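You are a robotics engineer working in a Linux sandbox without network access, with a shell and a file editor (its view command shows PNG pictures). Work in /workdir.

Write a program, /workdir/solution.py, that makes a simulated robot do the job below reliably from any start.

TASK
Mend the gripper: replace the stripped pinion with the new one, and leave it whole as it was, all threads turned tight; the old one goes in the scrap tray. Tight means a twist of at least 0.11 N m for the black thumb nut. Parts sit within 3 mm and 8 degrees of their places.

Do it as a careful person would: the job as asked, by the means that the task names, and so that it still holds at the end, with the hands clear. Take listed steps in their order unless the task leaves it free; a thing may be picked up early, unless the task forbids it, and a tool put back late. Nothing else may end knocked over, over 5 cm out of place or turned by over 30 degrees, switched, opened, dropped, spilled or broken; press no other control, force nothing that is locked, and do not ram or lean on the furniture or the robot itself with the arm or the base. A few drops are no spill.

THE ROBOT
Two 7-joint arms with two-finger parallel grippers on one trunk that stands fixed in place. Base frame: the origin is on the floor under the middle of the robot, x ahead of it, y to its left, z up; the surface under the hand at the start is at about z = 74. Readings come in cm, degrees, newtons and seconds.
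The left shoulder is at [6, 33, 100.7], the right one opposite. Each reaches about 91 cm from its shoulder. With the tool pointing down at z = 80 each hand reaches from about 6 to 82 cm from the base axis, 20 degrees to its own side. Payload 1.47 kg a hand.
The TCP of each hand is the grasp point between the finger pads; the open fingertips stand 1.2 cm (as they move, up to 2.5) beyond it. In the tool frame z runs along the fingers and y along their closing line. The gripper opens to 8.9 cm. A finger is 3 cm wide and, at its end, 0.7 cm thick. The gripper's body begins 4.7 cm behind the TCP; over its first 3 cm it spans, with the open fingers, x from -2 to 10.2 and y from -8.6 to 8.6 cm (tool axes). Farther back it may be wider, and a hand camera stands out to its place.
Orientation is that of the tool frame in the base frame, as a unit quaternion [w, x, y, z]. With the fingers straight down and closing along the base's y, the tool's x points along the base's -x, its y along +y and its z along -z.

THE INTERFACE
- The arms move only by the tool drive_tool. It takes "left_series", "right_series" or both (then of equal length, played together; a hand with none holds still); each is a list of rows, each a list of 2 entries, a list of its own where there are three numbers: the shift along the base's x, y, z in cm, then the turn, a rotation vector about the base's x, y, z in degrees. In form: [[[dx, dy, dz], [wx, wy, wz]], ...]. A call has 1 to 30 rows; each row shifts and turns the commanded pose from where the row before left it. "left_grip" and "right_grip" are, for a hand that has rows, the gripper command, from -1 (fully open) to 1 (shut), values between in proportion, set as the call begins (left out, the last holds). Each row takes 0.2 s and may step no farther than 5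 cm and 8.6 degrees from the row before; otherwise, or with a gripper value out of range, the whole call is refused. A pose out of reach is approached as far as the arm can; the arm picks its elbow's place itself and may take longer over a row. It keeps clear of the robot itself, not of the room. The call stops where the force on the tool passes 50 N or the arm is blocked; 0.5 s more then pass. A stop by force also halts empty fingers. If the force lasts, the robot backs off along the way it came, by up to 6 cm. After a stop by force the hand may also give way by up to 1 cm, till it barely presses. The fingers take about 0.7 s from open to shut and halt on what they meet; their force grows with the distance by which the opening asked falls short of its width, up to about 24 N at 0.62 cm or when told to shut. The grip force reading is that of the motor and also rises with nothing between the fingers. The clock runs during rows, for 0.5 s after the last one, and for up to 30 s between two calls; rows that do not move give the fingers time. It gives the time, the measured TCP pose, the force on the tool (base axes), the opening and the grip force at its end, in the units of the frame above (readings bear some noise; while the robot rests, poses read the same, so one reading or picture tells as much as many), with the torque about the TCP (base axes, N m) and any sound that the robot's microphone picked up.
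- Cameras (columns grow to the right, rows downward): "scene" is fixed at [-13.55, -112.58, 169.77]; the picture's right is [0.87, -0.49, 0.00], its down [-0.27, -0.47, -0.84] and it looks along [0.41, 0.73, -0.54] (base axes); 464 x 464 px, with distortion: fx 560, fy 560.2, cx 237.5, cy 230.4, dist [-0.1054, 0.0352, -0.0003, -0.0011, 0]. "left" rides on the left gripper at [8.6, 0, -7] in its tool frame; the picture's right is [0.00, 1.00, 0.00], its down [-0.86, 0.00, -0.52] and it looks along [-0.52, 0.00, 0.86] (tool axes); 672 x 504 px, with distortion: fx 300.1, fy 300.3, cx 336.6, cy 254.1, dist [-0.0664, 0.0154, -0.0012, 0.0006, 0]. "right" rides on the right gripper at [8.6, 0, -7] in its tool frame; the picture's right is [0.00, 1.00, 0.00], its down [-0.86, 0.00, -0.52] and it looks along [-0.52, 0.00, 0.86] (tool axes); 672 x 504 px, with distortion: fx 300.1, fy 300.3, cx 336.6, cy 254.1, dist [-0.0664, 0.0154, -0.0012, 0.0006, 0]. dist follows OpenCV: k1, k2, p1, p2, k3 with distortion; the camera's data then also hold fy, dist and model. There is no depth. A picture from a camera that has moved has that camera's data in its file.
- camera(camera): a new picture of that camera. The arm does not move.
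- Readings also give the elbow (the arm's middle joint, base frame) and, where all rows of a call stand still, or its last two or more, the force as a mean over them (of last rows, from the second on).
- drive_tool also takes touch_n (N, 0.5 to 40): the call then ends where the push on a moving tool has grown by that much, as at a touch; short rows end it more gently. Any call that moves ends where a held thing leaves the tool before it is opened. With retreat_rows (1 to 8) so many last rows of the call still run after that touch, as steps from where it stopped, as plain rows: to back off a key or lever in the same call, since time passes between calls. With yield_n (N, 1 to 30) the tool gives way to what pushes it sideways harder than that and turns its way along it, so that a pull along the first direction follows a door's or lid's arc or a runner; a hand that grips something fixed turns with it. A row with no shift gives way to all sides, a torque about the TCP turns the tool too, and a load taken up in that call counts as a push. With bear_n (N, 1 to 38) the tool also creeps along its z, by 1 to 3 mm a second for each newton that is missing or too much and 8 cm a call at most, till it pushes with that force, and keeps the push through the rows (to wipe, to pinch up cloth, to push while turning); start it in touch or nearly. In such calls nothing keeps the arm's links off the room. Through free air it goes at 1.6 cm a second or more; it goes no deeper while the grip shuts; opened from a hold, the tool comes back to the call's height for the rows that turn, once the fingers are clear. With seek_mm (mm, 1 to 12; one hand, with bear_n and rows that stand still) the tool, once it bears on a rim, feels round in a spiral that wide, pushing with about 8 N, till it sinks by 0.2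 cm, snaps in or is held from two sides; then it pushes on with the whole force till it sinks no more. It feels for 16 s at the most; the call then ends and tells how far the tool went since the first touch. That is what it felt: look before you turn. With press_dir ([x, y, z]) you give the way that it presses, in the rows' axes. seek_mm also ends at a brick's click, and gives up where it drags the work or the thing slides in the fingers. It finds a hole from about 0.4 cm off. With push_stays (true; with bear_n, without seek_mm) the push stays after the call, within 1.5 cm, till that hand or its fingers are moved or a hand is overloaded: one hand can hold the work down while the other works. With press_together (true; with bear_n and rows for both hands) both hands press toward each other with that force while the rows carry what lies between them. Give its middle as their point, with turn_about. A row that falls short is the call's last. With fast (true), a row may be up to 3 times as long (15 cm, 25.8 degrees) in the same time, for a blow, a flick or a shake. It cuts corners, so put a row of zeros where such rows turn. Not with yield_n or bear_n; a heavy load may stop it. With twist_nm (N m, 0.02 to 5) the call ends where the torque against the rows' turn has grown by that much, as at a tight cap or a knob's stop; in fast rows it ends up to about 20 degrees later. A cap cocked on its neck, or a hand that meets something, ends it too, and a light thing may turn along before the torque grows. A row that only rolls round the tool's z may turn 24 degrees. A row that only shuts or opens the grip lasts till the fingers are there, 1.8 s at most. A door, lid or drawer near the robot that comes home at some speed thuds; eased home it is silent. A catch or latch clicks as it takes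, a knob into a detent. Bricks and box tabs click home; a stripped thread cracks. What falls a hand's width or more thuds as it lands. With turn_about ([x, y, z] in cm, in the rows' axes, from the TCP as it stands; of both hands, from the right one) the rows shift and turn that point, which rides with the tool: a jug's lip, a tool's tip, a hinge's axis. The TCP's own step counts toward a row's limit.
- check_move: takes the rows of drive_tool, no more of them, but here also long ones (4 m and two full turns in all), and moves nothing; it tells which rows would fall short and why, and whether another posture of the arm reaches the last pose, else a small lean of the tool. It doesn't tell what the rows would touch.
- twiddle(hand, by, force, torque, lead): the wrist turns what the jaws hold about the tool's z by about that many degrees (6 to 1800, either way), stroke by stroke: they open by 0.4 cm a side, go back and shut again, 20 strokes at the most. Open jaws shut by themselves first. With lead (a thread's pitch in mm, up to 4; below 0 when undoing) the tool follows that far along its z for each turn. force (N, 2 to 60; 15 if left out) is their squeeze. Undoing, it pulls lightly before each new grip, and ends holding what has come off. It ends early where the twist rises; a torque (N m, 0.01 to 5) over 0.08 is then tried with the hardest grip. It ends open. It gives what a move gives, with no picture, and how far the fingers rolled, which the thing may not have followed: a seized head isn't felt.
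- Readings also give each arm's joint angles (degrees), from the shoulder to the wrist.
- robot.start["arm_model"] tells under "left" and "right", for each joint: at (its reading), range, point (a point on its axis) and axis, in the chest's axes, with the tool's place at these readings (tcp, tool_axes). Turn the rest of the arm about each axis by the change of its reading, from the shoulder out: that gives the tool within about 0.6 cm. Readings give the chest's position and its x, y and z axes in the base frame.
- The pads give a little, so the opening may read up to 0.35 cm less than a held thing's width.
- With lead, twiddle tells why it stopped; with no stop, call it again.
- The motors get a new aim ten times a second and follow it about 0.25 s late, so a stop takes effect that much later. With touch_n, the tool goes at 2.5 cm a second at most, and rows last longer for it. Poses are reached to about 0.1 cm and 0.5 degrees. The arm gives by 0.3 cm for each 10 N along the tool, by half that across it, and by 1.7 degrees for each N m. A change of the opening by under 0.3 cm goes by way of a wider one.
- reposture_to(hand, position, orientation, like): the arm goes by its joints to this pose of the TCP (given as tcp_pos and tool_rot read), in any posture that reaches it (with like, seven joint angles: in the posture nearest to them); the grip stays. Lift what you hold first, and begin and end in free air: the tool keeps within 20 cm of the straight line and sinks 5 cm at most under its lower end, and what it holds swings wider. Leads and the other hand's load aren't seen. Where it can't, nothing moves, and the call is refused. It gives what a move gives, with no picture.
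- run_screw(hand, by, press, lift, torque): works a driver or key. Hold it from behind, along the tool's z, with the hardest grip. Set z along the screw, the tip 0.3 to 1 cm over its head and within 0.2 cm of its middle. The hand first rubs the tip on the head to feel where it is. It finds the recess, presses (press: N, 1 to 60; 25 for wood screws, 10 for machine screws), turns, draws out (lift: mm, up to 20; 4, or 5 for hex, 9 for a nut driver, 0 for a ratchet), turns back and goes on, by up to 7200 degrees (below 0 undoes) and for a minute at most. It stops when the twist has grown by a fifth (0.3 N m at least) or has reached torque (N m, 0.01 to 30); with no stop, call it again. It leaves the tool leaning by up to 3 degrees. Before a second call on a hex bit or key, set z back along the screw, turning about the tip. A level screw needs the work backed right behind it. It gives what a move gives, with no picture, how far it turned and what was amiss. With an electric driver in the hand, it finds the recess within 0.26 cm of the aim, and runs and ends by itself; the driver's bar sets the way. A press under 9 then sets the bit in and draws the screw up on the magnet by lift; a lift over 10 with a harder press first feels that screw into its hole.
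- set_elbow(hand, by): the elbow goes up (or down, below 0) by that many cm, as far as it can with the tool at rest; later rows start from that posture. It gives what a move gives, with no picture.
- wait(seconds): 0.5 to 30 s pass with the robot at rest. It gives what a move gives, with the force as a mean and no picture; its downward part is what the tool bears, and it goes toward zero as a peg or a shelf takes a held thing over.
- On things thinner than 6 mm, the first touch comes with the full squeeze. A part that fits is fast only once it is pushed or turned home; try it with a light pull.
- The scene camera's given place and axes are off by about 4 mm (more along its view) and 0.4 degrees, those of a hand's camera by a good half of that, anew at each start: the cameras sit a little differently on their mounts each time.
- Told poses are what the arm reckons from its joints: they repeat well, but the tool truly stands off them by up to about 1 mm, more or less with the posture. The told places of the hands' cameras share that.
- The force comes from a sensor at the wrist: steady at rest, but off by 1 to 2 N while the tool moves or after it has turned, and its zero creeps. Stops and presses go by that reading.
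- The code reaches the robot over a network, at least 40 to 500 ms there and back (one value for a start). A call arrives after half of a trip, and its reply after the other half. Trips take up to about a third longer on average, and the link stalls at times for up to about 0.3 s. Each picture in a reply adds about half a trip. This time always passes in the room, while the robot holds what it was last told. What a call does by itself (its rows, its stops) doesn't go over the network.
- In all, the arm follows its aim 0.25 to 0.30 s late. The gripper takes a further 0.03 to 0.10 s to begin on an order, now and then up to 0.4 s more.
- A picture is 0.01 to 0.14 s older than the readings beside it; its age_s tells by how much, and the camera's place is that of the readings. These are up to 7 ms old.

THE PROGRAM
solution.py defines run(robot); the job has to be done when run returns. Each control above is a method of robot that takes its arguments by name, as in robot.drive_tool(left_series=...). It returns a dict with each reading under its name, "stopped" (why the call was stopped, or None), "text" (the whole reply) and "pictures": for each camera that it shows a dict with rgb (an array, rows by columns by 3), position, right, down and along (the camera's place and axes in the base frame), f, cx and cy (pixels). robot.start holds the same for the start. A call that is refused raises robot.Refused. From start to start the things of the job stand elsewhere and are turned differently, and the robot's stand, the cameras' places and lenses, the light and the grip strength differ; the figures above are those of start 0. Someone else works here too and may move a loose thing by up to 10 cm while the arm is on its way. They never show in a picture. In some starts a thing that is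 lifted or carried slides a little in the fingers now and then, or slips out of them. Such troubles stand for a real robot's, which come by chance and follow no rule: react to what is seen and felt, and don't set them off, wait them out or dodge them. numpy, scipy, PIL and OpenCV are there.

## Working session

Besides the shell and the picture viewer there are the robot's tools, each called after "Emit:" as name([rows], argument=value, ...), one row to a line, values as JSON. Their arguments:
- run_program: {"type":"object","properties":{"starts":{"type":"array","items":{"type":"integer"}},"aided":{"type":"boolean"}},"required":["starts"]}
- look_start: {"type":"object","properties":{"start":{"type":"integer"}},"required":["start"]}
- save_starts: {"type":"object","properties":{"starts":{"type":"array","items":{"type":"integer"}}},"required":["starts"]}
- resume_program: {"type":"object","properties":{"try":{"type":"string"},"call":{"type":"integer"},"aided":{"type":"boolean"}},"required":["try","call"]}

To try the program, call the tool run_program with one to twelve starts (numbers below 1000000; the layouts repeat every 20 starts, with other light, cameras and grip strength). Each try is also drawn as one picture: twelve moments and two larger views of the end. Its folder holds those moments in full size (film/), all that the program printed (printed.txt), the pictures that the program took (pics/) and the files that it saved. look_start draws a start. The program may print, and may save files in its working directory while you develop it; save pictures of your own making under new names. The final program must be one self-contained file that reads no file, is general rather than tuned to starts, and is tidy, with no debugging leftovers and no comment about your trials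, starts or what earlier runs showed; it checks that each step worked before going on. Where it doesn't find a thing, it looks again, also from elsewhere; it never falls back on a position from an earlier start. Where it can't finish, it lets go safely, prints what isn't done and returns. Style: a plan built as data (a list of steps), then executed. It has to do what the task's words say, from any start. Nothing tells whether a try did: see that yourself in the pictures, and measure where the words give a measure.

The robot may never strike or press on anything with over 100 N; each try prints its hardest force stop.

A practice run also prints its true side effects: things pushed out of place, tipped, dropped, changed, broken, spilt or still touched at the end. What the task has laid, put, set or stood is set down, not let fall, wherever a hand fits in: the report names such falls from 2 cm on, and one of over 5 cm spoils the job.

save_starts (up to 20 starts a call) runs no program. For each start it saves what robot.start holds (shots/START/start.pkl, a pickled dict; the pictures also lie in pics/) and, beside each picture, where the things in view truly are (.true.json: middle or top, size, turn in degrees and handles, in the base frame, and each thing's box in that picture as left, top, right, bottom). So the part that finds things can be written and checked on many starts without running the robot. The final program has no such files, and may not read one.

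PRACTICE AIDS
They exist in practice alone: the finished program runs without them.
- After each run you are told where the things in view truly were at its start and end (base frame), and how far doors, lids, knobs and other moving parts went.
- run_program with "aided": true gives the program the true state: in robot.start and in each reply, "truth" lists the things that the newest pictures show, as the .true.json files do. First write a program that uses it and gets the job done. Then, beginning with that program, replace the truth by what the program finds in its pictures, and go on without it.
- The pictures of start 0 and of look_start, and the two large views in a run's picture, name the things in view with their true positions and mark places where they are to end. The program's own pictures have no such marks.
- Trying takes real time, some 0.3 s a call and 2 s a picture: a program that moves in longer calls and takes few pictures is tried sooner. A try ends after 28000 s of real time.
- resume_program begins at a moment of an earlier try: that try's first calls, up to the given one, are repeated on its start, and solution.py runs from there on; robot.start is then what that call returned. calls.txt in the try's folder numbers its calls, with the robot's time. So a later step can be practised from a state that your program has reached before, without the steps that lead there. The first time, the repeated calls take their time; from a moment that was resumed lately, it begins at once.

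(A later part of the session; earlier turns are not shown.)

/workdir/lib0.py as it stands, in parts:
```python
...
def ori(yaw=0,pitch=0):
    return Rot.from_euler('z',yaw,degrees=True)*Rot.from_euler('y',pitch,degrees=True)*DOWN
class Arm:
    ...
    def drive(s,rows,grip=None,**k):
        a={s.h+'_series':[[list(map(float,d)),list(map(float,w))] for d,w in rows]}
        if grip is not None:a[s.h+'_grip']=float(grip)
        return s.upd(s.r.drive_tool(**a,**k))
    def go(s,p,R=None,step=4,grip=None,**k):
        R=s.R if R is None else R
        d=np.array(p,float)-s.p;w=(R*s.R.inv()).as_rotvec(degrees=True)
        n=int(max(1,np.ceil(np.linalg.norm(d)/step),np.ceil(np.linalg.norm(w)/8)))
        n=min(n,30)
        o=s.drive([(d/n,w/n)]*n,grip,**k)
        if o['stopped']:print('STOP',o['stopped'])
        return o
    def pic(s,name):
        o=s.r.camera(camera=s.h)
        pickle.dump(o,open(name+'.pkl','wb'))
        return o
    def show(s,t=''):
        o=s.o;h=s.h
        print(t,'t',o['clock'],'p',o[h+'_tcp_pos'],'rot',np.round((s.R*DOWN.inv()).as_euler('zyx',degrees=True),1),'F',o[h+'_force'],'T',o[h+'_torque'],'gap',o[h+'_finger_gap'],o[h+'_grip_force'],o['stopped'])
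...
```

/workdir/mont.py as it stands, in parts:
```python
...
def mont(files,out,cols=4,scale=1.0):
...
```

View /workdir/v/a.png

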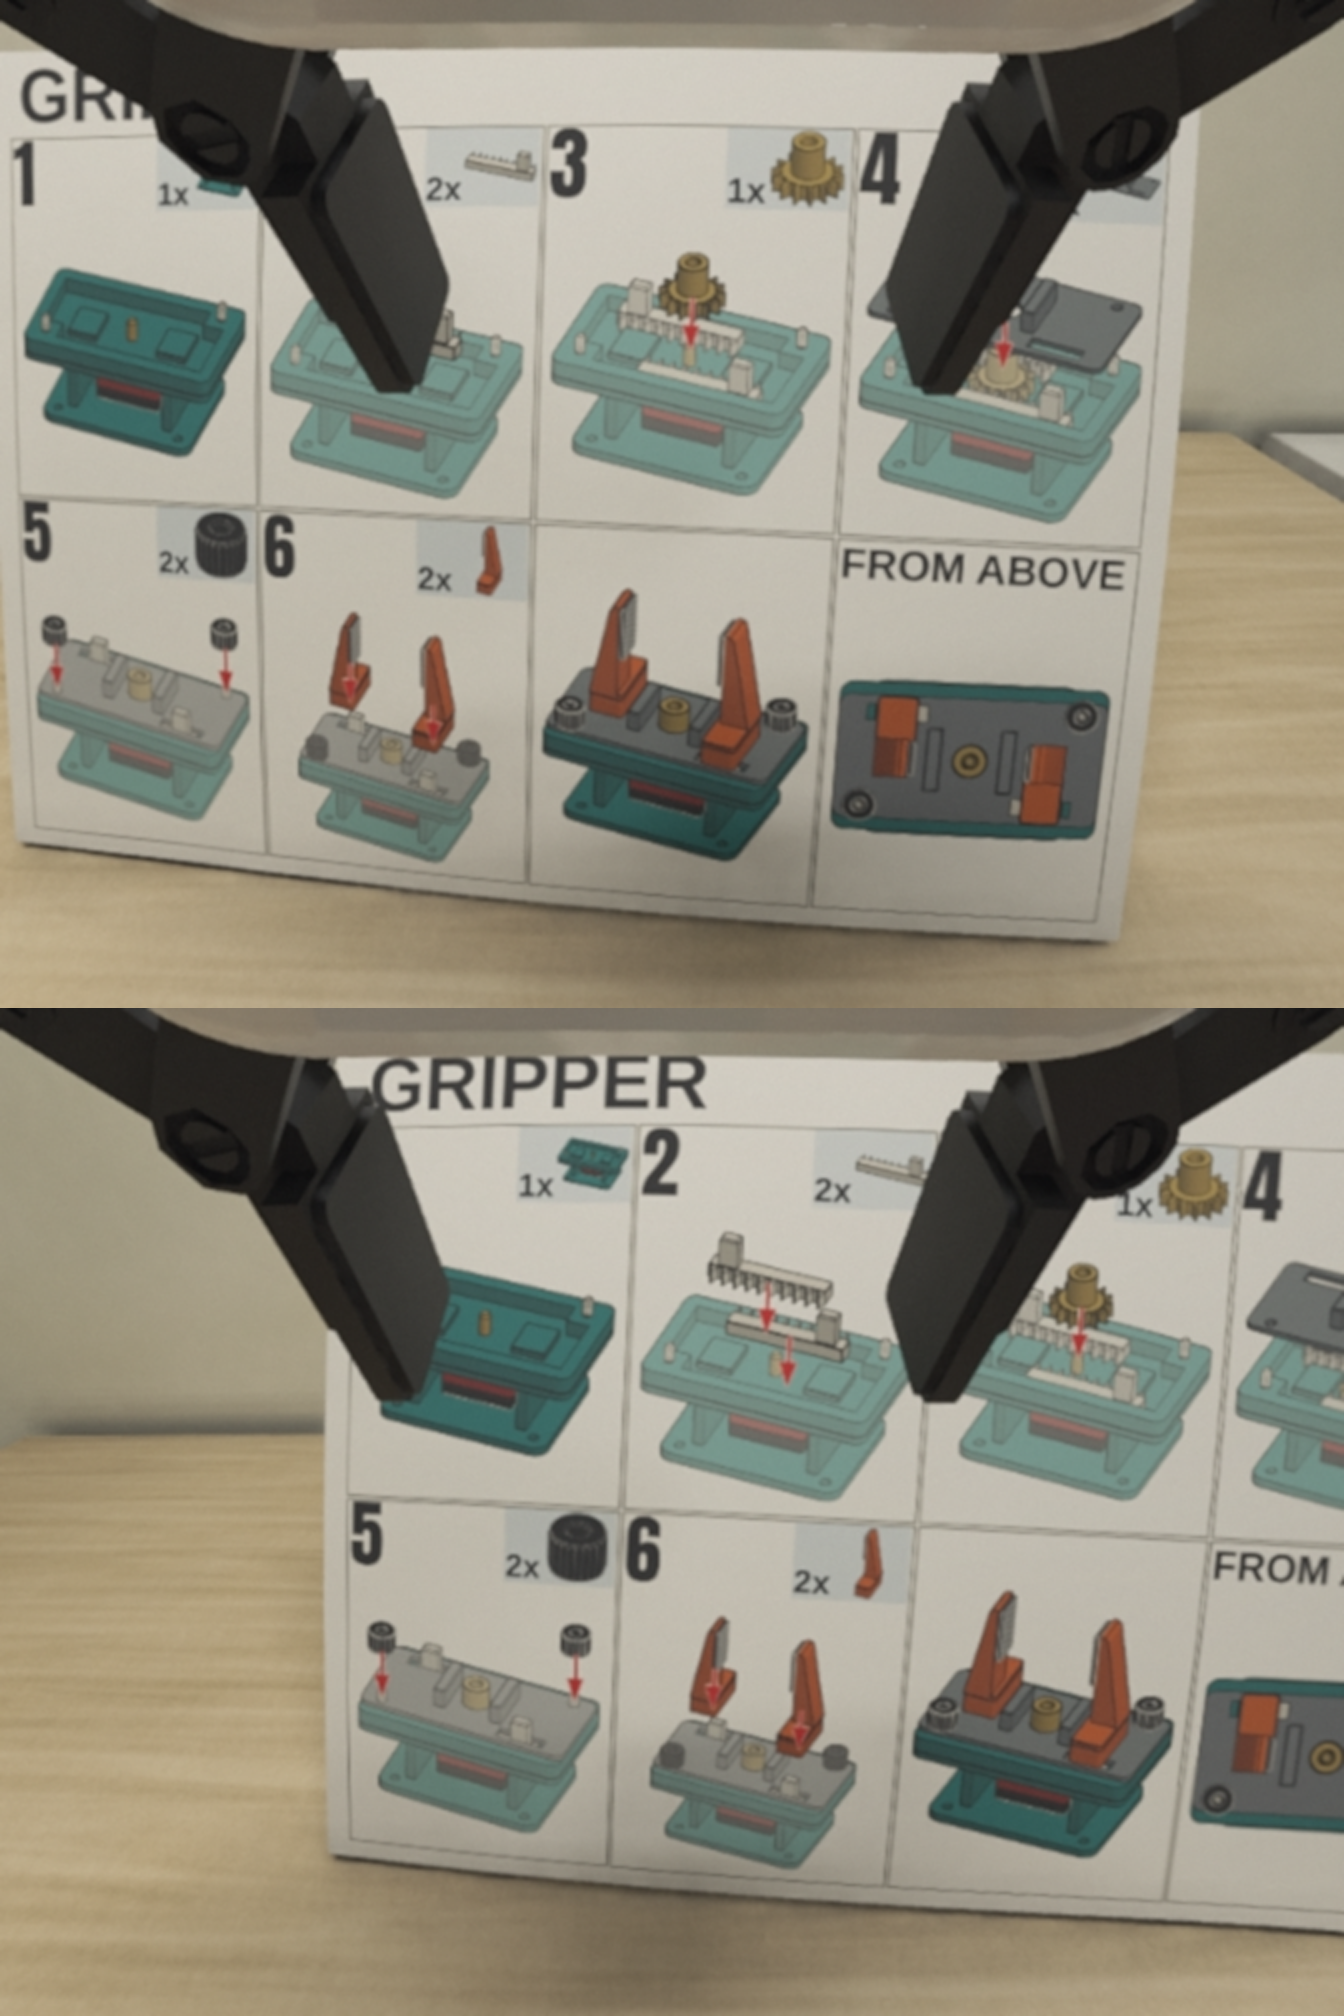

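View /workdir/v/b.png

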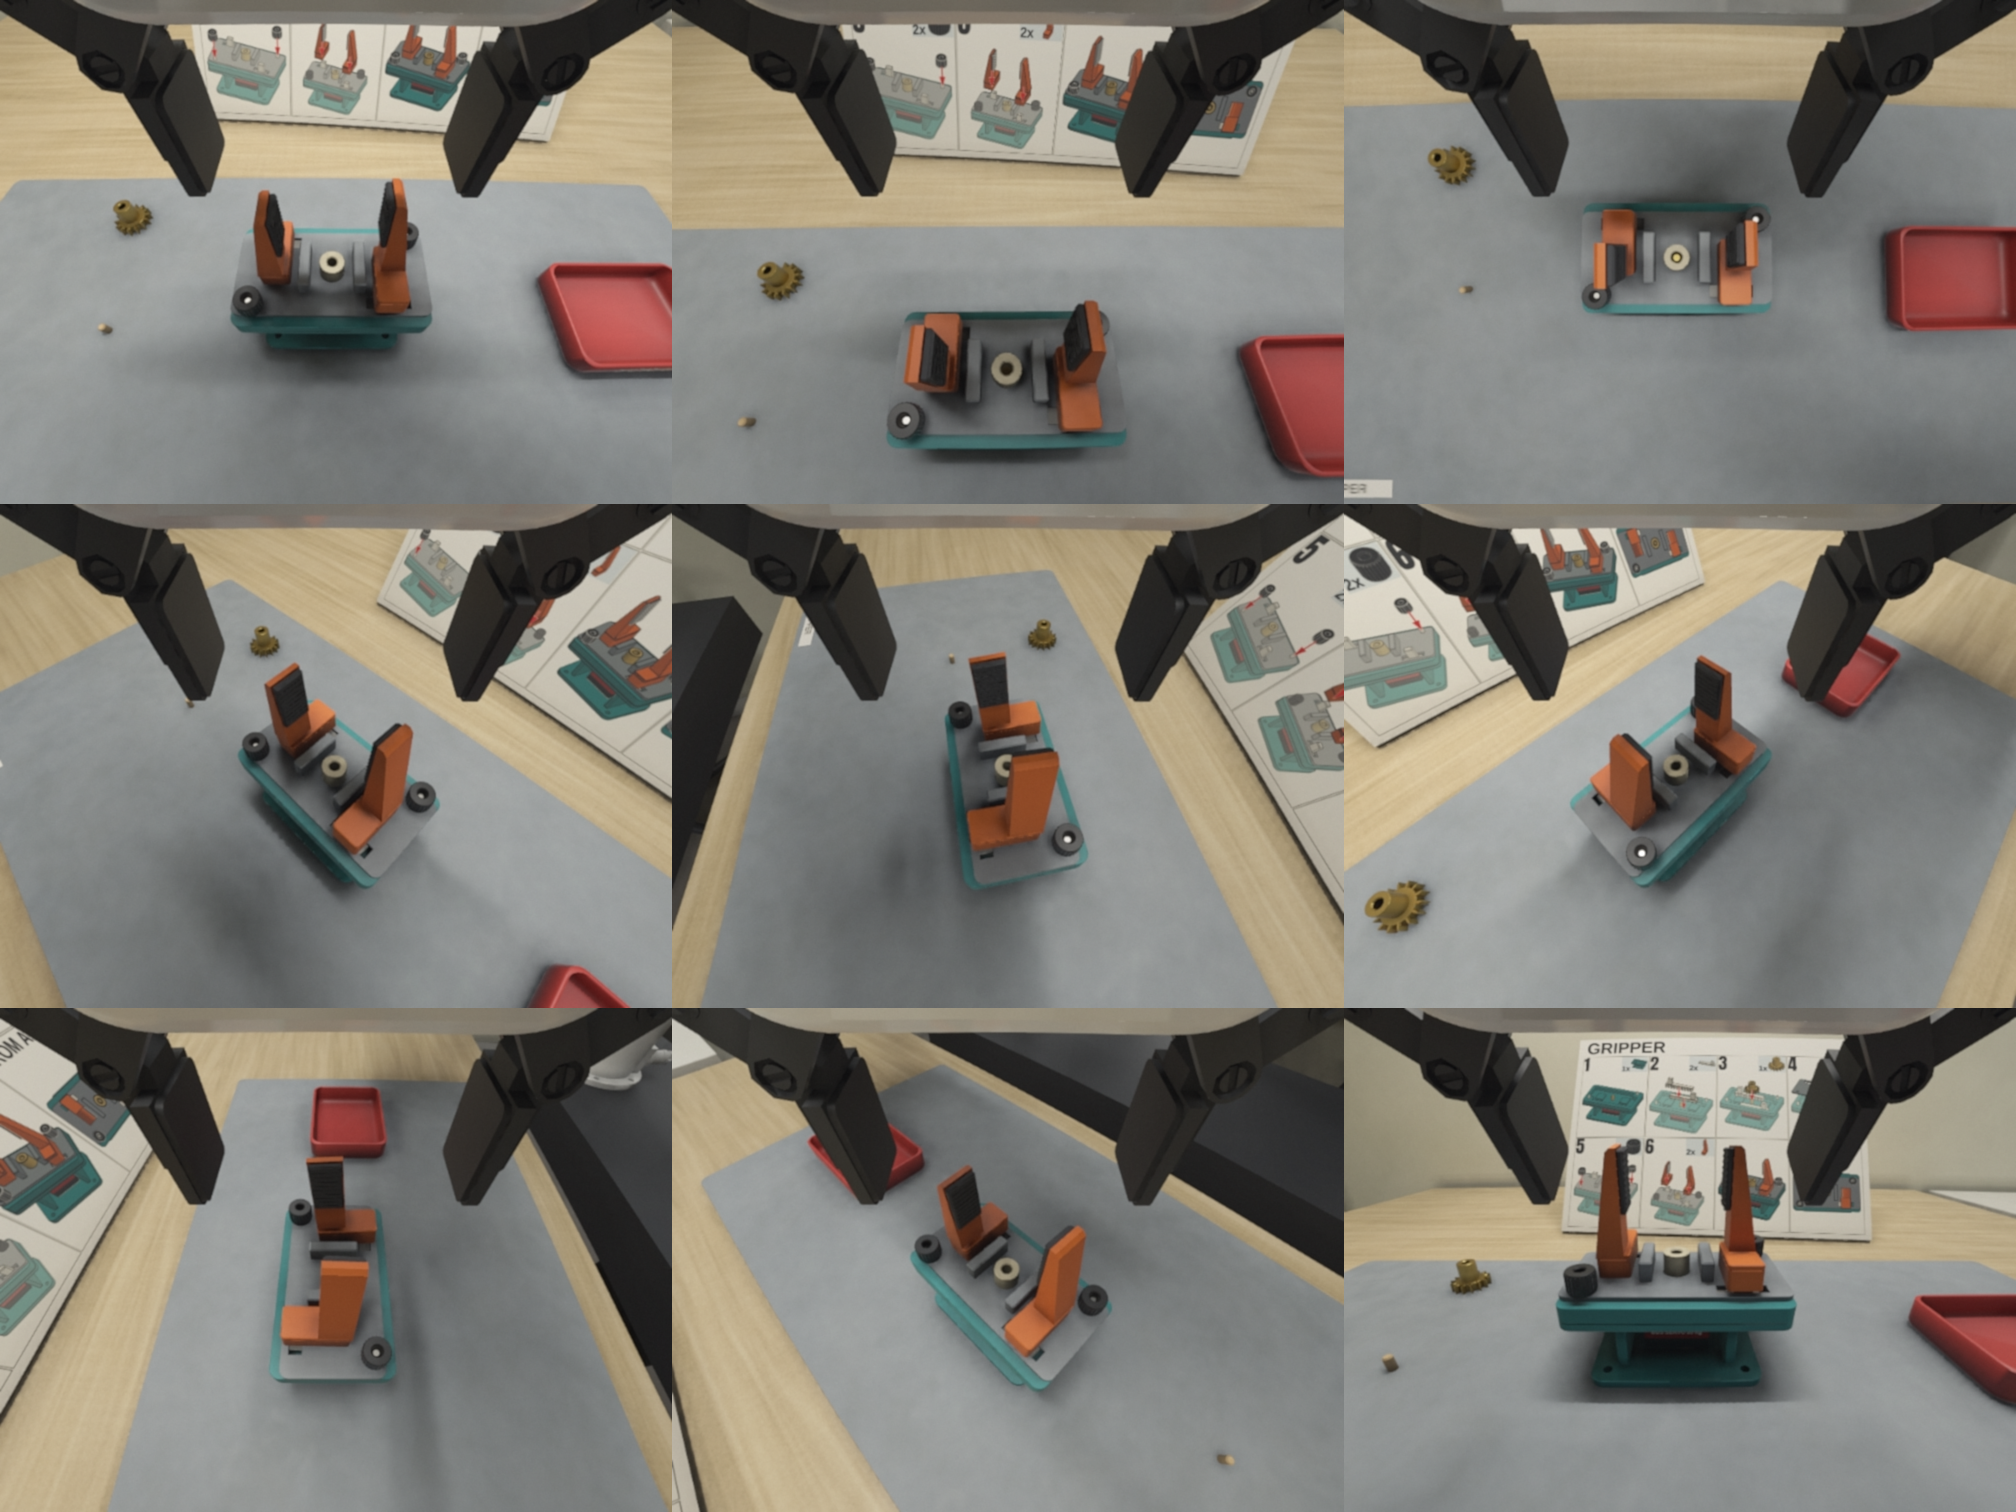

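```bash
cd /workdir; cat > cam.py <<'E'
import numpy as np, cv2, json, pickle
class Cam:
    def __init__(s,d,rgb=None):
        s.c=np.array(d['position'],float);R=np.array([d['right'],d['down'],d['along']],float)
        u,_,v=np.linalg.svd(R);s.R=u@v
        s.K=np.array([[d['f'],0,d['cx']],[0,d.get('fy',d['f']),d['cy']],[0,0,1.]]);s.dist=np.array(d['dist'],float)
        s.rgb=d.get('rgb',rgb)
    def proj(s,P):
        P=np.asarray(P,float);q=(P-s.c)@s.R.T
        x=q[...,0]/q[...,2];y=q[...,1]/q[...,2];r2=x*x+y*y;k1,k2,p1,p2,k3=s.dist
        g=1+r2*(k1+r2*(k2+r2*k3))
        return np.stack([s.K[0,0]*(x*g+2*p1*x*y+p2*(r2+2*x*x))+s.K[0,2],s.K[1,1]*(y*g+p1*(r2+2*y*y)+2*p2*x*y)+s.K[1,2]],-1)
    def ray(s,uv):
        n=cv2.undistortPoints(np.array(uv,float).reshape(-1,1,2),s.K,s.dist).reshape(-1,2)
        return np.c_[n,np.ones(len(n))]@s.R
    def hit(s,uv,z):
        r=s.ray(uv);return s.c+r*((z-s.c[2])/r[:,2:3])
    def plane(s,o,ex,ey,hw,hh,ppc,grid=True,gain=1):
        a,b=np.meshgrid((np.arange(int(2*hw*ppc))-hw*ppc)/ppc,(np.arange(int(2*hh*ppc))-hh*ppc)/ppc)
        P=np.array(o,float)+a[...,None]*np.array(ex,float)+b[...,None]*np.array(ey,float)
        m=s.proj(P).astype(np.float32)
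        im=cv2.remap(np.ascontiguousarray(s.rgb[...,::-1]),m,None,cv2.INTER_CUBIC)
        if gain!=1: im=(255*(im/255.)**(1/gain)).astype(np.uint8)
        if grid:
            ov=im.copy()
            for k in range(-int(hw),int(hw)+1):
                x=int((k+hw)*ppc);cv2.line(ov,(x,0),(x,im.shape[0]),(0,255,255),1);cv2.putText(im,str(k),(x+2,12),0,.45,(0,255,255));cv2.putText(ov,str(k),(x+2,12),0,.45,(0,255,255))
            for k in range(-int(hh),int(hh)+1):
                y=int((k+hh)*ppc);cv2.line(ov,(0,y),(im.shape[1],y),(0,255,255),1);cv2.putText(im,str(k),(2,y-2),0,.45,(0,255,255));cv2.putText(ov,str(k),(2,y-2),0,.45,(0,255,255))
            im=cv2.addWeighted(im,.7,ov,.3,0)
        return im
    def top(s,o,hw,hh,ppc,**k): return s.plane(o,[0,-1,0],[-1,0,0],hw,hh,ppc,**k)
def load(f):
    f=f.replace('.png','')
    return Cam(json.load(open(f+'.json')),cv2.imread(f+'.png')[...,::-1])
E
python3 -c "
from cam import *;from mont import *
d='runs/002_start0/pics/'
c=load(d+'014_right');e=load(d+'040_right');f=load(d+'034_right')
mont([c.top([48,8,80.2],7,4.5,65,gain=1.3),c.top([48,8,81.4],7,4.5,65,gain=1.3),e.plane([47,8,83],[0,-1,0],[0,0,-1],7,5,65,gain=1.3),f.plane([48,5.4,83],[-1,0,0],[0,0,-1],7,5,65,gain=1.3)],'v/a.png',2,1)
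"
```

```text
(no output)
```

View /workdir/v/a.png

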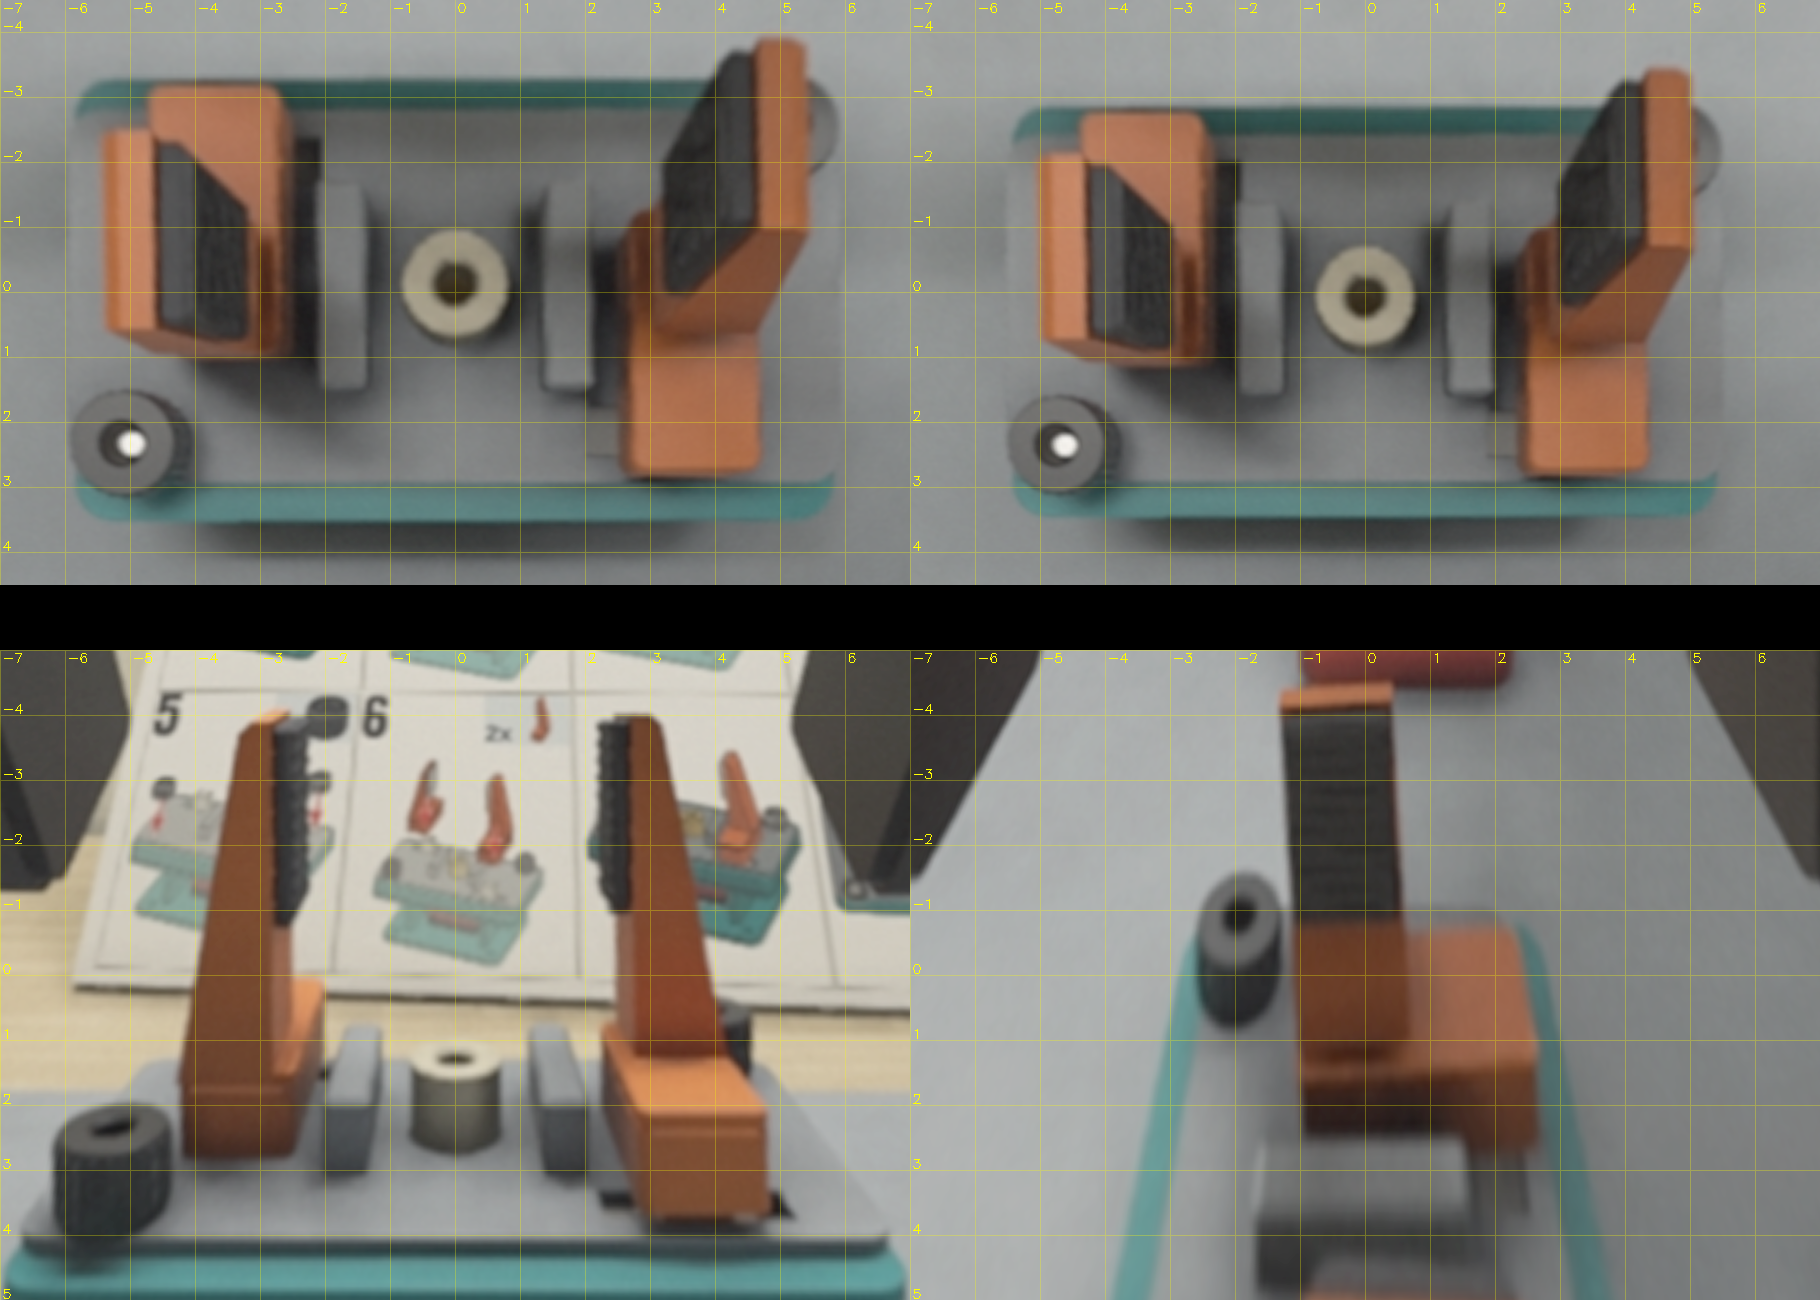

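```bash
cd /workdir; cat lib0.py > solution.py; cat >> solution.py <<'E'
def tr(o,*names):
    for t in o['truth']:
        if any(n in t['name'] for n in names) and 'centre' in t: print('     ',t['name'],t['centre'],t['yaw'],t['tilt'],t['foot_top_z'])
Z=np.zeros(3)
def run(robot):
    A=Arm(robot,'left');B=Arm(robot,'right')
    B.go([30,-38,110])
    A.go([40,20,95],ori(90));A.show()
    for k in range(2): A.drive([(Z,Z)]);A.show('zero')
    for k in range(4): A.drive([([.03,0,0],Z)]);A.show('x+.03')
    for k in range(3): A.go([40,20,95],ori(90));A.show('again')
    for g in [-.5,0,.3,.5,.8,1]: A.drive([(Z,Z)],g);A.show(f'g{g}')
    A.drive([(Z,Z)],.6)
    A.go([36,20,78.5],ori(90));A.show()
    o=A.drive([([0,0,-.1],Z)]*20,touch_n=3);A.show('touch');print(o['text'])
    A.drive([(Z,Z)]*2);A.show('zero')
    for k in range(3):A.drive([([0,0,-.1],Z)]);A.show('push')
    for k in range(6):A.drive([([0,0,.1],Z)]);A.show('rel')
    A.go([36,20,93],ori(90),grip=0.1)
    for x,y,park in [(47.75,11.4,[36,20]),(48.25,4.6,[36,10])]:
        A.go([x,y,93],ori(90));A.pic('p')
        A.go([x,y,84.9],ori(90),step=2);A.show('at')
        o=A.drive([(Z,Z)],1);A.show('grip');tr(A.pic('p'),'finger','rack')
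        for k in range(10):
            o=A.drive([([0,0,.15],Z)]);A.show('pull')
            if 'sound' in o['text']:print(o['text'])
        tr(A.pic('p'),'finger','rack','body')
        A.go([x,y,95],ori(90),step=2);A.pic('p')
        A.go([*park,95],ori(90));A.go([*park,80.3],ori(90))
        A.drive([([0,0,-.1],Z)]*20,touch_n=3);A.show('touch')
        A.drive([(Z,Z)],0.1);A.go([*park,93],ori(90));tr(A.pic('p'),'finger','rack','body')
    A.go([48,8,88],ori(90));A.pic('p')
    A.go([48,12,86],ori(90));A.pic('p')
    A.go([52,8,86],ori(0));A.show();A.pic('p');print(A.o['text'])
E
```

```text
(no output)
```

Emit:
run_program(starts=[0], aided=true)

```text
start 0: the program ran to its end; ended at 99 s after 85 calls; force stops 2, the hardest at 90 N; side effects: wj grip body was pushed out of place; picture: runs/003_start0/film.png
truly, at the start (base frame, cm): new pinion middle [55.7, 26.4, 76.0], turned 147.0 degrees; grey gear cover middle [48.0, 8.0, 80.6], turned -90.0 degrees; white toothed rack middle [46.2, 6.7, 80.2], turned -90.0 degrees; white toothed rack middle [49.8, 9.3, 80.2], turned 90.0 degrees; orange gripper finger middle [47.3, 4.6, 83.7], turned -90.0 degrees; black thumb nut middle [50.3, 3.2, 80.8], turned -90.0 degrees; orange gripper finger middle [48.7, 11.4, 83.7], turned 90.0 degrees; black thumb nut middle [45.7, 12.8, 80.8], turned -90.0 degrees; stripped pinion middle [48.0, 7.9, 80.2], turned -90.0 degrees; scrap tray top [46.5, -14.5, 75.2], turned -90.0 degrees; scrap tray middle [46.5, -14.5, 75.9], turned -90.0 degrees; teal gripper body middle [48.0, 8.0, 77.8], turned -90.0 degrees; grey work mat middle [44.5, 8.0, 74.9], turned -90.0 degrees
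truly, at the end (base frame, cm): new pinion middle [55.7, 26.4, 76.0], turned 147.0 degrees; grey gear cover middle [36.7, 16.7, 80.6], turned -88.0 degrees; orange gripper finger middle [36.0, 13.5, 83.7], turned -88.0 degrees; black thumb nut middle [39.1, 11.9, 80.8], turned -88.0 degrees; orange gripper finger middle [37.3, 19.9, 83.7], turned 91.0 degrees; black thumb nut middle [34.2, 21.4, 80.8], turned -88.0 degrees; scrap tray top [46.5, -14.5, 75.2], turned -90.0 degrees; grey work mat middle [44.5, 8.0, 74.9], turned -90.0 degrees; teal gripper body middle [36.7, 16.7, 77.8], turned -88.0 degrees; scrap tray middle [46.5, -14.5, 75.9], turned -90.0 degrees; gripper leaflet middle [79.7, 2.3, 87.3], turned -95.0 degrees
 19.1 None
pull t 78.0 p [48.21, 4.68, 85.87] rot [90.3 -0.1 -0.1] F [0.0, 0.4, 0.3] T [-0.08, -0.01, -0.01] gap 0.0 19.4 None
pull t 78.9 p [48.22, 4.7, 85.98] rot [90.3 -0.1 -0.1] F [-0.2, 0.5, 0.2] T [-0.09, -0.04, -0.01] gap 0.0 19.6 None
pull t 79.9 p [48.19, 4.71, 86.19] rot [90.3 -0.1 -0.1] F [0.2, 0.3, 0.3] T [-0.06, 0.02, -0.01] gap 0.0 19.9 None
pull t 80.9 p [48.19, 4.69, 86.29] rot [90.3 -0.1 -0.1] F [-0.1, 0.2, 0.1] T [-0.05, -0.02, 0.01] gap 0.0 19.9 None
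pull t 81.8 p [48.17, 4.69, 86.49] rot [90.3 -0.1 -0.1] F [0.2, 0.2, 0.3] T [-0.05, 0.03, 0.0] gap 0.0 19.1 None
      white toothed rack [34.7, 15.4, 80.2] -89.0 3 [79.0, 81.5]
      white toothed rack [38.4, 17.7, 80.2] 90.0 3 [79.0, 81.5]
      orange gripper finger [35.9, 13.3, 83.7] -89.0 3 [80.2, 87.2]
      orange gripper finger [37.3, 19.8, 83.7] 90.0 3 [80.2, 87.2]
      teal gripper body [36.6, 16.6, 77.8] -89.0 0 [74.8, 80.9]
STOP stopped in row 4 (left hand): the force on the tool passed its limit at 50 N (the readings are from after the stop); the commanded pose is now the measured one
touch t 88.8 p [36.12, 9.81, 82.69] rot [89.8  0.6  0.4] F [0.4, 0.1, 1.2] T [-0.04, 0.01, -0.01] gap 0.61 0.0 stopped in row 3 (left hand): the force on the tool changed by as much as was asked; the commanded pose now lies on the row's line, as far along as the tool got
      white toothed rack [34.8, 15.6, 80.2] -88.0 3 [79.0, 81.5]
      orange gripper finger [36.0, 13.5, 83.7] -88.0 3 [80.2, 87.2]
      orange gripper finger [37.3, 19.9, 83.7] 91.0 3 [80.2, 87.2]
      teal gripper body [36.7, 16.7, 77.8] -88.0 0 [74.8, 80.9]
 t 98.8 p [52.03, 8.01, 86.05] rot [-0.   0.1  0.1] F [0.5, -1.7, -0.3] T [0.25, 0.08, 0.0] gap 4.0 0.1 None
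clock: 98.8
left_tcp_pos: [52.03, 8.01, 86.05]
left_tool_rot: [-0.001, 0.0, 1.0, 0.001]
left_force: [0.5, -1.7, -0.3]
left_torque: [0.25, 0.08, 0.0]
left_finger_gap: 4.0
left_grip_force: 0.1
left_joint angles: [31.1, 17.4, -2.7, 113.1, 1.0, 49.6, -152.2]
left_elbow: [17.89, 26.11, 127.1]
right_tcp_pos: [30.13, -37.97, 109.99]
right_tool_rot: [0.0, 0.0, 1.0, 0.0]
right_force: [0.0, -0.1, 0.0]
right_torque: [0.01, 0.0, 0.0]
right_finger_gap: 8.87
right_grip_force: 0.0
right_joint angles: [37.1, -53.4, -26.0, 130.4, -20.9, 99.3, -162.6]
right_elbow: [-9.09, -47.3, 122.0]
left joints allow a turn about the tool's z of: [30.0, -360.0]
chest position: [0.01, 0.0, 100.69]
chest axes: [[1.0, 0.0, 0.0], [0.0, 1.0, 0.0], [0.0, 0.0, 1.0]]
stops so far: 2, the hardest at 90 N
```

```bash
cd /workdir; d=$(ls -d runs/*|tail -1); echo $d; cut -c1-200 $d/printed.txt | grep -v -e ^right -e ^chest; ls $d/pics/*.png; tail -1 $d/calls.txt
```

```text
runs/003_start0
 t 6.2 p [39.99, 19.89, 94.97] rot [90.2 -0.2  0.2] F [-0.6, 1.1, 0.0] T [-0.16, -0.1, 0.01] gap 8.87 0.0 None
zero t 7.2 p [39.99, 19.9, 95.01] rot [89.9 -0.2  0.1] F [-0.7, 1.6, 0.0] T [-0.22, -0.11, 0.01] gap 8.87 0.1 None
zero t 8.2 p [39.99, 19.9, 95.01] rot [89.9 -0.2  0.1] F [-0.9, 1.4, 0.3] T [-0.2, -0.14, 0.01] gap 8.87 0.1 None
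x+.03 t 9.2 p [39.99, 19.9, 95.01] rot [89.9 -0.2  0.1] F [-1.0, 1.5, 0.3] T [-0.21, -0.15, 0.01] gap 8.87 0.1 None
x+.03 t 10.1 p [39.99, 19.9, 95.01] rot [89.9 -0.2  0.1] F [-0.8, 1.4, 0.2] T [-0.19, -0.12, 0.01] gap 8.87 0.1 None
x+.03 t 11.1 p [40.04, 20.01, 95.01] rot [89.9 -0.2  0.1] F [-1.0, 1.3, 0.1] T [-0.18, -0.14, 0.01] gap 8.87 0.1 None
x+.03 t 12.1 p [40.14, 19.94, 95.01] rot [89.9 -0.2  0.1] F [-0.8, 1.6, 0.4] T [-0.24, -0.13, 0.01] gap 8.87 0.0 None
again t 13.0 p [39.99, 20.03, 95.03] rot [89.8  0.5 -0.2] F [-1.3, 1.5, 0.4] T [-0.2, -0.2, 0.01] gap 8.87 0.0 None
again t 14.0 p [39.97, 20.04, 95.03] rot [89.9 -0.2  0.1] F [-0.9, 1.6, 0.2] T [-0.22, -0.13, 0.01] gap 8.87 0.0 None
again t 14.9 p [39.99, 19.92, 94.9] rot [90.4 -0.2  0.1] F [-1.0, 1.6, -0.2] T [-0.23, -0.16, 0.0] gap 8.87 0.2 None
g-0.5 t 16.1 p [40.01, 19.91, 94.99] rot [90.4 -0.2  0.1] F [-1.1, 1.3, 0.3] T [-0.19, -0.17, 0.01] gap 6.67 0.1 None
g0 t 17.5 p [40.01, 19.9, 94.99] rot [90.4 -0.2  0.1] F [-1.1, 1.3, 0.0] T [-0.19, -0.17, 0.01] gap 4.47 0.1 None
g0.3 t 18.6 p [40.01, 19.9, 94.99] rot [90.4 -0.2  0.1] F [-0.8, 1.0, 0.0] T [-0.14, -0.13, 0.01] gap 3.07 0.0 None
g0.5 t 19.8 p [40.01, 19.9, 94.99] rot [90.4 -0.2  0.1] F [-0.8, 1.2, -0.1] T [-0.18, -0.13, 0.01] gap 2.2 0.1 None
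g0.8 t 21.0 p [40.01, 19.9, 94.99] rot [90.4 -0.2  0.1] F [-0.7, 1.5, 0.3] T [-0.21, -0.11, 0.01] gap 0.99 0.1 None
g1 t 22.2 p [40.01, 19.9, 94.99] rot [90.4 -0.2  0.1] F [-0.8, 1.0, 0.1] T [-0.14, -0.13, 0.01] gap 0.0 19.5 None
 t 25.1 p [35.98, 20.1, 78.45] rot [89.9  0.4 -0.1] F [-0.8, 1.3, 0.2] T [-0.19, -0.12, 0.01] gap 1.8 0.1 None
touch t 28.6 p [36.03, 20.09, 77.35] rot [89.8  0.3 -0.2] F [-0.2, 0.3, 0.7] T [-0.03, 0.01, 0.0] gap 1.8 0.2 stopped in row 14 (left hand): the force on the tool changed by as much as was asked; the 
clock: 28.6
left_tcp_pos: [36.03, 20.09, 77.35]
left_tool_rot: [-0.003, -0.706, 0.708, 0.001]
left_force: [-0.2, 0.3, 0.7]
left_torque: [-0.03, 0.01, 0.0]
left_finger_gap: 1.8
left_grip_force: 0.2
left_joint angles: [41.4, -2.3, -18.5, 158.1, -1.1, 24.2, -66.2]
left_elbow: [10.0, 31.7, 130.19]
left joints allow a turn about the tool's z of: [110.0, -240.0]
stopped in row 14 (left hand): the force on the tool changed by as much as was asked; the commanded pose now lies on the row's line, as far along as the tool got
zero t 29.7 p [36.03, 20.09, 77.35] rot [89.8  0.3 -0.2] F [-0.3, 0.5, 0.4] T [-0.07, 0.02, 0.01] gap 1.8 0.1 None
push t 30.7 p [36.05, 20.08, 77.34] rot [89.8  0.2 -0.1] F [-0.8, 0.7, 2.9] T [0.01, 0.01, 0.02] gap 1.77 0.1 None
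push t 31.7 p [36.06, 20.08, 77.33] rot [90.   0.2 -0.1] F [-0.9, 2.9, 5.7] T [0.11, -0.01, 0.03] gap 1.8 0.1 None
push t 32.6 p [36.08, 20.08, 77.33] rot [90.   0.2 -0. ] F [-1.9, 3.8, 8.7] T [0.09, 0.04, 0.03] gap 1.8 0.3 None
rel t 33.6 p [36.05, 20.08, 77.33] rot [90.   0.1 -0.1] F [-0.7, 2.2, 4.9] T [0.1, -0.05, 0.03] gap 1.77 0.0 None
rel t 34.6 p [36.07, 20.08, 77.34] rot [89.8  0.2 -0.1] F [-1.4, 0.8, 3.4] T [0.02, -0.06, 0.03] gap 1.77 0.1 None
rel t 35.5 p [36.02, 19.99, 77.37] rot [89.8  0.2 -0.2] F [-0.2, 0.4, 0.4] T [0.0, -0.03, 0.0] gap 1.8 0.1 None
rel t 36.5 p [36.03, 19.98, 77.48] rot [89.8  0.3 -0.2] F [0.0, 0.4, -0.2] T [-0.05, -0.01, 0.0] gap 1.8 0.1 None
rel t 37.5 p [36.03, 19.96, 77.55] rot [89.8  0.2 -0.2] F [-0.1, 0.3, -0.2] T [-0.04, -0.01, 0.0] gap 1.8 0.1 None
rel t 38.4 p [36.02, 19.99, 77.66] rot [89.8  0.3 -0.2] F [-0.1, 0.2, -0.2] T [-0.03, -0.01, -0.01] gap 1.8 0.0 None
at t 43.7 p [47.68, 11.42, 84.89] rot [89.8 -0.2  0.3] F [0.0, 0.5, -0.2] T [-0.06, 0.0, 0.0] gap 4.0 0.1 None
grip t 44.8 p [47.73, 11.44, 84.93] rot [89.8 -0.3  0.3] F [1.8, 1.7, 0.7] T [-0.09, -0.1, 0.02] gap 1.8 23.7 None
      white toothed rack [46.0, 6.7, 80.2] -89.0 3 [79.0, 81.5]
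      white toothed rack [49.7, 9.3, 80.2] 90.0 1 [79.0, 81.4]
      orange gripper finger [47.2, 4.6, 83.7] -89.0 3 [80.2, 87.2]
      orange gripper finger [48.7, 11.4, 83.7] 90.0 1 [80.3, 87.1]
pull t 46.3 p [47.68, 11.39, 84.97] rot [89.8 -0.1  0.2] F [0.3, 0.3, -0.3] T [-0.04, -0.05, 0.01] gap 1.8 24.3 None
pull t 47.3 p [47.66, 11.4, 85.09] rot [89.8 -0.   0.3] F [-0.3, 0.0, -2.6] T [0.0, 0.03, -0.01] gap 1.8 23.6 None
pull t 48.2 p [47.67, 11.44, 85.22] rot [89.8  0.1  0.4] F [-0.7, 0.0, -3.0] T [0.06, -0.03, -0.03] gap 1.8 24.2 None
pull t 49.2 p [47.76, 11.39, 85.43] rot [89.9 -0.2  0.5] F [-0.3, 0.4, -3.8] T [0.06, -0.03, -0.01] gap 1.8 23.7 None
pull t 50.2 p [47.74, 11.4, 85.52] rot [89.8 -0.1  0.4] F [-0.2, 0.4, -3.7] T [0.05, -0.02, -0.01] gap 1.8 24.3 None
pull t 51.1 p [47.73, 11.4, 85.72] rot [89.8 -0.1  0.4] F [-0.3, 0.2, -3.4] T [0.1, -0.03, -0.01] gap 1.8 23.9 None
pull t 52.1 p [47.73, 11.44, 85.91] rot [89.8 -0.1  0.4] F [-0.2, 0.2, -3.9] T [0.09, -0.02, -0.01] gap 1.8 23.9 None
pull t 53.2 p [47.73, 11.46, 85.97] rot [89.8 -0.1  0.4] F [0.1, 0.2, -3.7] T [0.08, 0.03, -0.02] gap 1.8 23.5 None
pull t 54.2 p [47.72, 11.43, 86.2] rot [89.8 -0.1  0.4] F [0.1, 0.1, -3.5] T [0.11, 0.02, -0.01] gap 1.8 23.8 None
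pull t 55.1 p [47.65, 11.35, 86.28] rot [89.8 -0.1  0.4] F [-0.2, 0.0, -3.4] T [0.13, -0.02, -0.01] gap 1.8 23.9 None
      white toothed rack [45.8, 6.6, 81.2] -89.0 1 [80.0, 82.4]
      white toothed rack [49.6, 9.2, 81.5] 90.0 1 [80.3, 82.7]
      orange gripper finger [46.7, 4.5, 84.7] -89.0 1 [81.3, 88.2]
      orange gripper finger [48.6, 11.3, 85.0] 90.0 0 [81.6, 88.5]
      teal gripper body [47.8, 8.0, 79.0] -89.0 4 [75.6, 82.3]
STOP stopped in row 4 (left hand): the force on the tool passed its limit at 90 N (the readings are from after the stop); the commanded pose is now the measured one
touch t 62.8 p [36.54, 19.8, 84.25] rot [90.3 -0.6 -0.9] F [0.1, 0.2, -0.9] T [0.01, 0.04, -0.01] gap 1.8 23.3 stopped in row 2 (left hand): the force on the tool changed by as much as was asked; the 
      white toothed rack [34.7, 15.4, 80.2] -89.0 3 [79.0, 81.5]
      white toothed rack [38.4, 17.7, 80.2] 90.0 3 [79.0, 81.5]
      orange gripper finger [35.9, 13.3, 83.7] -89.0 3 [80.2, 87.2]
      orange gripper finger [37.3, 19.8, 83.7] 90.0 3 [80.2, 87.2]
      teal gripper body [36.6, 16.6, 77.8] -89.0 0 [74.8, 80.9]
at t 70.5 p [48.22, 4.68, 85.0] rot [90.3 -0.1 -0.1] F [0.0, 0.2, 0.4] T [-0.05, -0.02, 0.0] gap 4.0 0.1 None
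grip t 71.8 p [48.21, 4.68, 84.96] rot [90.3 -0.1 -0.1] F [0.3, 0.0, 0.1] T [-0.01, 0.03, 0.0] gap 0.0 19.5 None
      white toothed rack [34.7, 15.4, 80.2] -89.0 3 [79.0, 81.5]
      white toothed rack [38.4, 17.7, 80.2] 90.0 3 [79.0, 81.5]
      orange gripper finger [35.9, 13.3, 83.7] -89.0 3 [80.2, 87.2]
      orange gripper finger [37.3, 19.8, 83.7] 90.0 3 [80.2, 87.2]
pull t 73.1 p [48.23, 4.67, 85.06] rot [90.3 -0.1 -0.1] F [0.2, 0.4, 0.2] T [-0.07, 0.02, 0.0] gap 0.0 18.9 None
pull t 74.1 p [48.22, 4.68, 85.26] rot [90.3 -0.1 -0.1] F [-0.1, 0.1, 0.1] T [-0.02, -0.02, 0.0] gap 0.0 19.7 None
pull t 75.1 p [48.21, 4.67, 85.36] rot [90.3 -0.1 -0.1] F [-0.1, 0.3, 0.2] T [-0.05, -0.03, 0.0] gap 0.0 19.6 None
pull t 76.0 p [48.22, 4.7, 85.6] rot [90.3 -0.1 -0.1] F [0.2, 0.2, 0.2] T [-0.04, 0.03, -0.02] gap 0.0 19.2 None
pull t 77.0 p [48.22, 4.66, 85.68] rot [90.3 -0.1 -0.1] F [-0.3, 0.1, 0.3] T [-0.03, -0.05, -0.01] gap 0.0 19.1 None
pull t 78.0 p [48.21, 4.68, 85.87] rot [90.3 -0.1 -0.1] F [0.0, 0.4, 0.3] T [-0.08, -0.01, -0.01] gap 0.0 19.4 None
pull t 78.9 p [48.22, 4.7, 85.98] rot [90.3 -0.1 -0.1] F [-0.2, 0.5, 0.2] T [-0.09, -0.04, -0.01] gap 0.0 19.6 None
pull t 79.9 p [48.19, 4.71, 86.19] rot [90.3 -0.1 -0.1] F [0.2, 0.3, 0.3] T [-0.06, 0.02, -0.01] gap 0.0 19.9 None
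pull t 80.9 p [48.19, 4.69, 86.29] rot [90.3 -0.1 -0.1] F [-0.1, 0.2, 0.1] T [-0.05, -0.02, 0.01] gap 0.0 19.9 None
pull t 81.8 p [48.17, 4.69, 86.49] rot [90.3 -0.1 -0.1] F [0.2, 0.2, 0.3] T [-0.05, 0.03, 0.0] gap 0.0 19.1 None
      white toothed rack [34.7, 15.4, 80.2] -89.0 3 [79.0, 81.5]
      white toothed rack [38.4, 17.7, 80.2] 90.0 3 [79.0, 81.5]
      orange gripper finger [35.9, 13.3, 83.7] -89.0 3 [80.2, 87.2]
      orange gripper finger [37.3, 19.8, 83.7] 90.0 3 [80.2, 87.2]
      teal gripper body [36.6, 16.6, 77.8] -89.0 0 [74.8, 80.9]
STOP stopped in row 4 (left hand): the force on the tool passed its limit at 50 N (the readings are from after the stop); the commanded pose is now the measured one
touch t 88.8 p [36.12, 9.81, 82.69] rot [89.8  0.6  0.4] F [0.4, 0.1, 1.2] T [-0.04, 0.01, -0.01] gap 0.61 0.0 stopped in row 3 (left hand): the force on the tool changed by as much as was asked; the 
      white toothed rack [34.8, 15.6, 80.2] -88.0 3 [79.0, 81.5]
      orange gripper finger [36.0, 13.5, 83.7] -88.0 3 [80.2, 87.2]
      orange gripper finger [37.3, 19.9, 83.7] 91.0 3 [80.2, 87.2]
      teal gripper body [36.7, 16.7, 77.8] -88.0 0 [74.8, 80.9]
 t 98.8 p [52.03, 8.01, 86.05] rot [-0.   0.1  0.1] F [0.5, -1.7, -0.3] T [0.25, 0.08, 0.0] gap 4.0 0.1 None
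clock: 98.8
left_tcp_pos: [52.03, 8.01, 86.05]
left_tool_rot: [-0.001, 0.0, 1.0, 0.001]
left_force: [0.5, -1.7, -0.3]
left_torque: [0.25, 0.08, 0.0]
left_finger_gap: 4.0
left_grip_force: 0.1
left_joint angles: [31.1, 17.4, -2.7, 113.1, 1.0, 49.6, -152.2]
left_elbow: [17.89, 26.11, 127.1]
left joints allow a turn about the tool's z of: [30.0, -360.0]
stops so far: 2, the hardest at 90 N
runs/003_start0/pics/000_left.png
runs/003_start0/pics/000_right.png
runs/003_start0/pics/000_scene.png
runs/003_start0/pics/040_left.png
runs/003_start0/pics/043_left.png
runs/003_start0/pics/056_left.png
runs/003_start0/pics/059_left.png
runs/003_start0/pics/066_left.png
runs/003_start0/pics/069_left.png
runs/003_start0/pics/072_left.png
runs/003_start0/pics/085_left.png
runs/003_start0/pics/087_left.png
runs/003_start0/pics/095_left.png
runs/003_start0/pics/097_left.png
runs/003_start0/pics/099_left.png
runs/003_start0/pics/102_left.png
85 99.0 s camera
```

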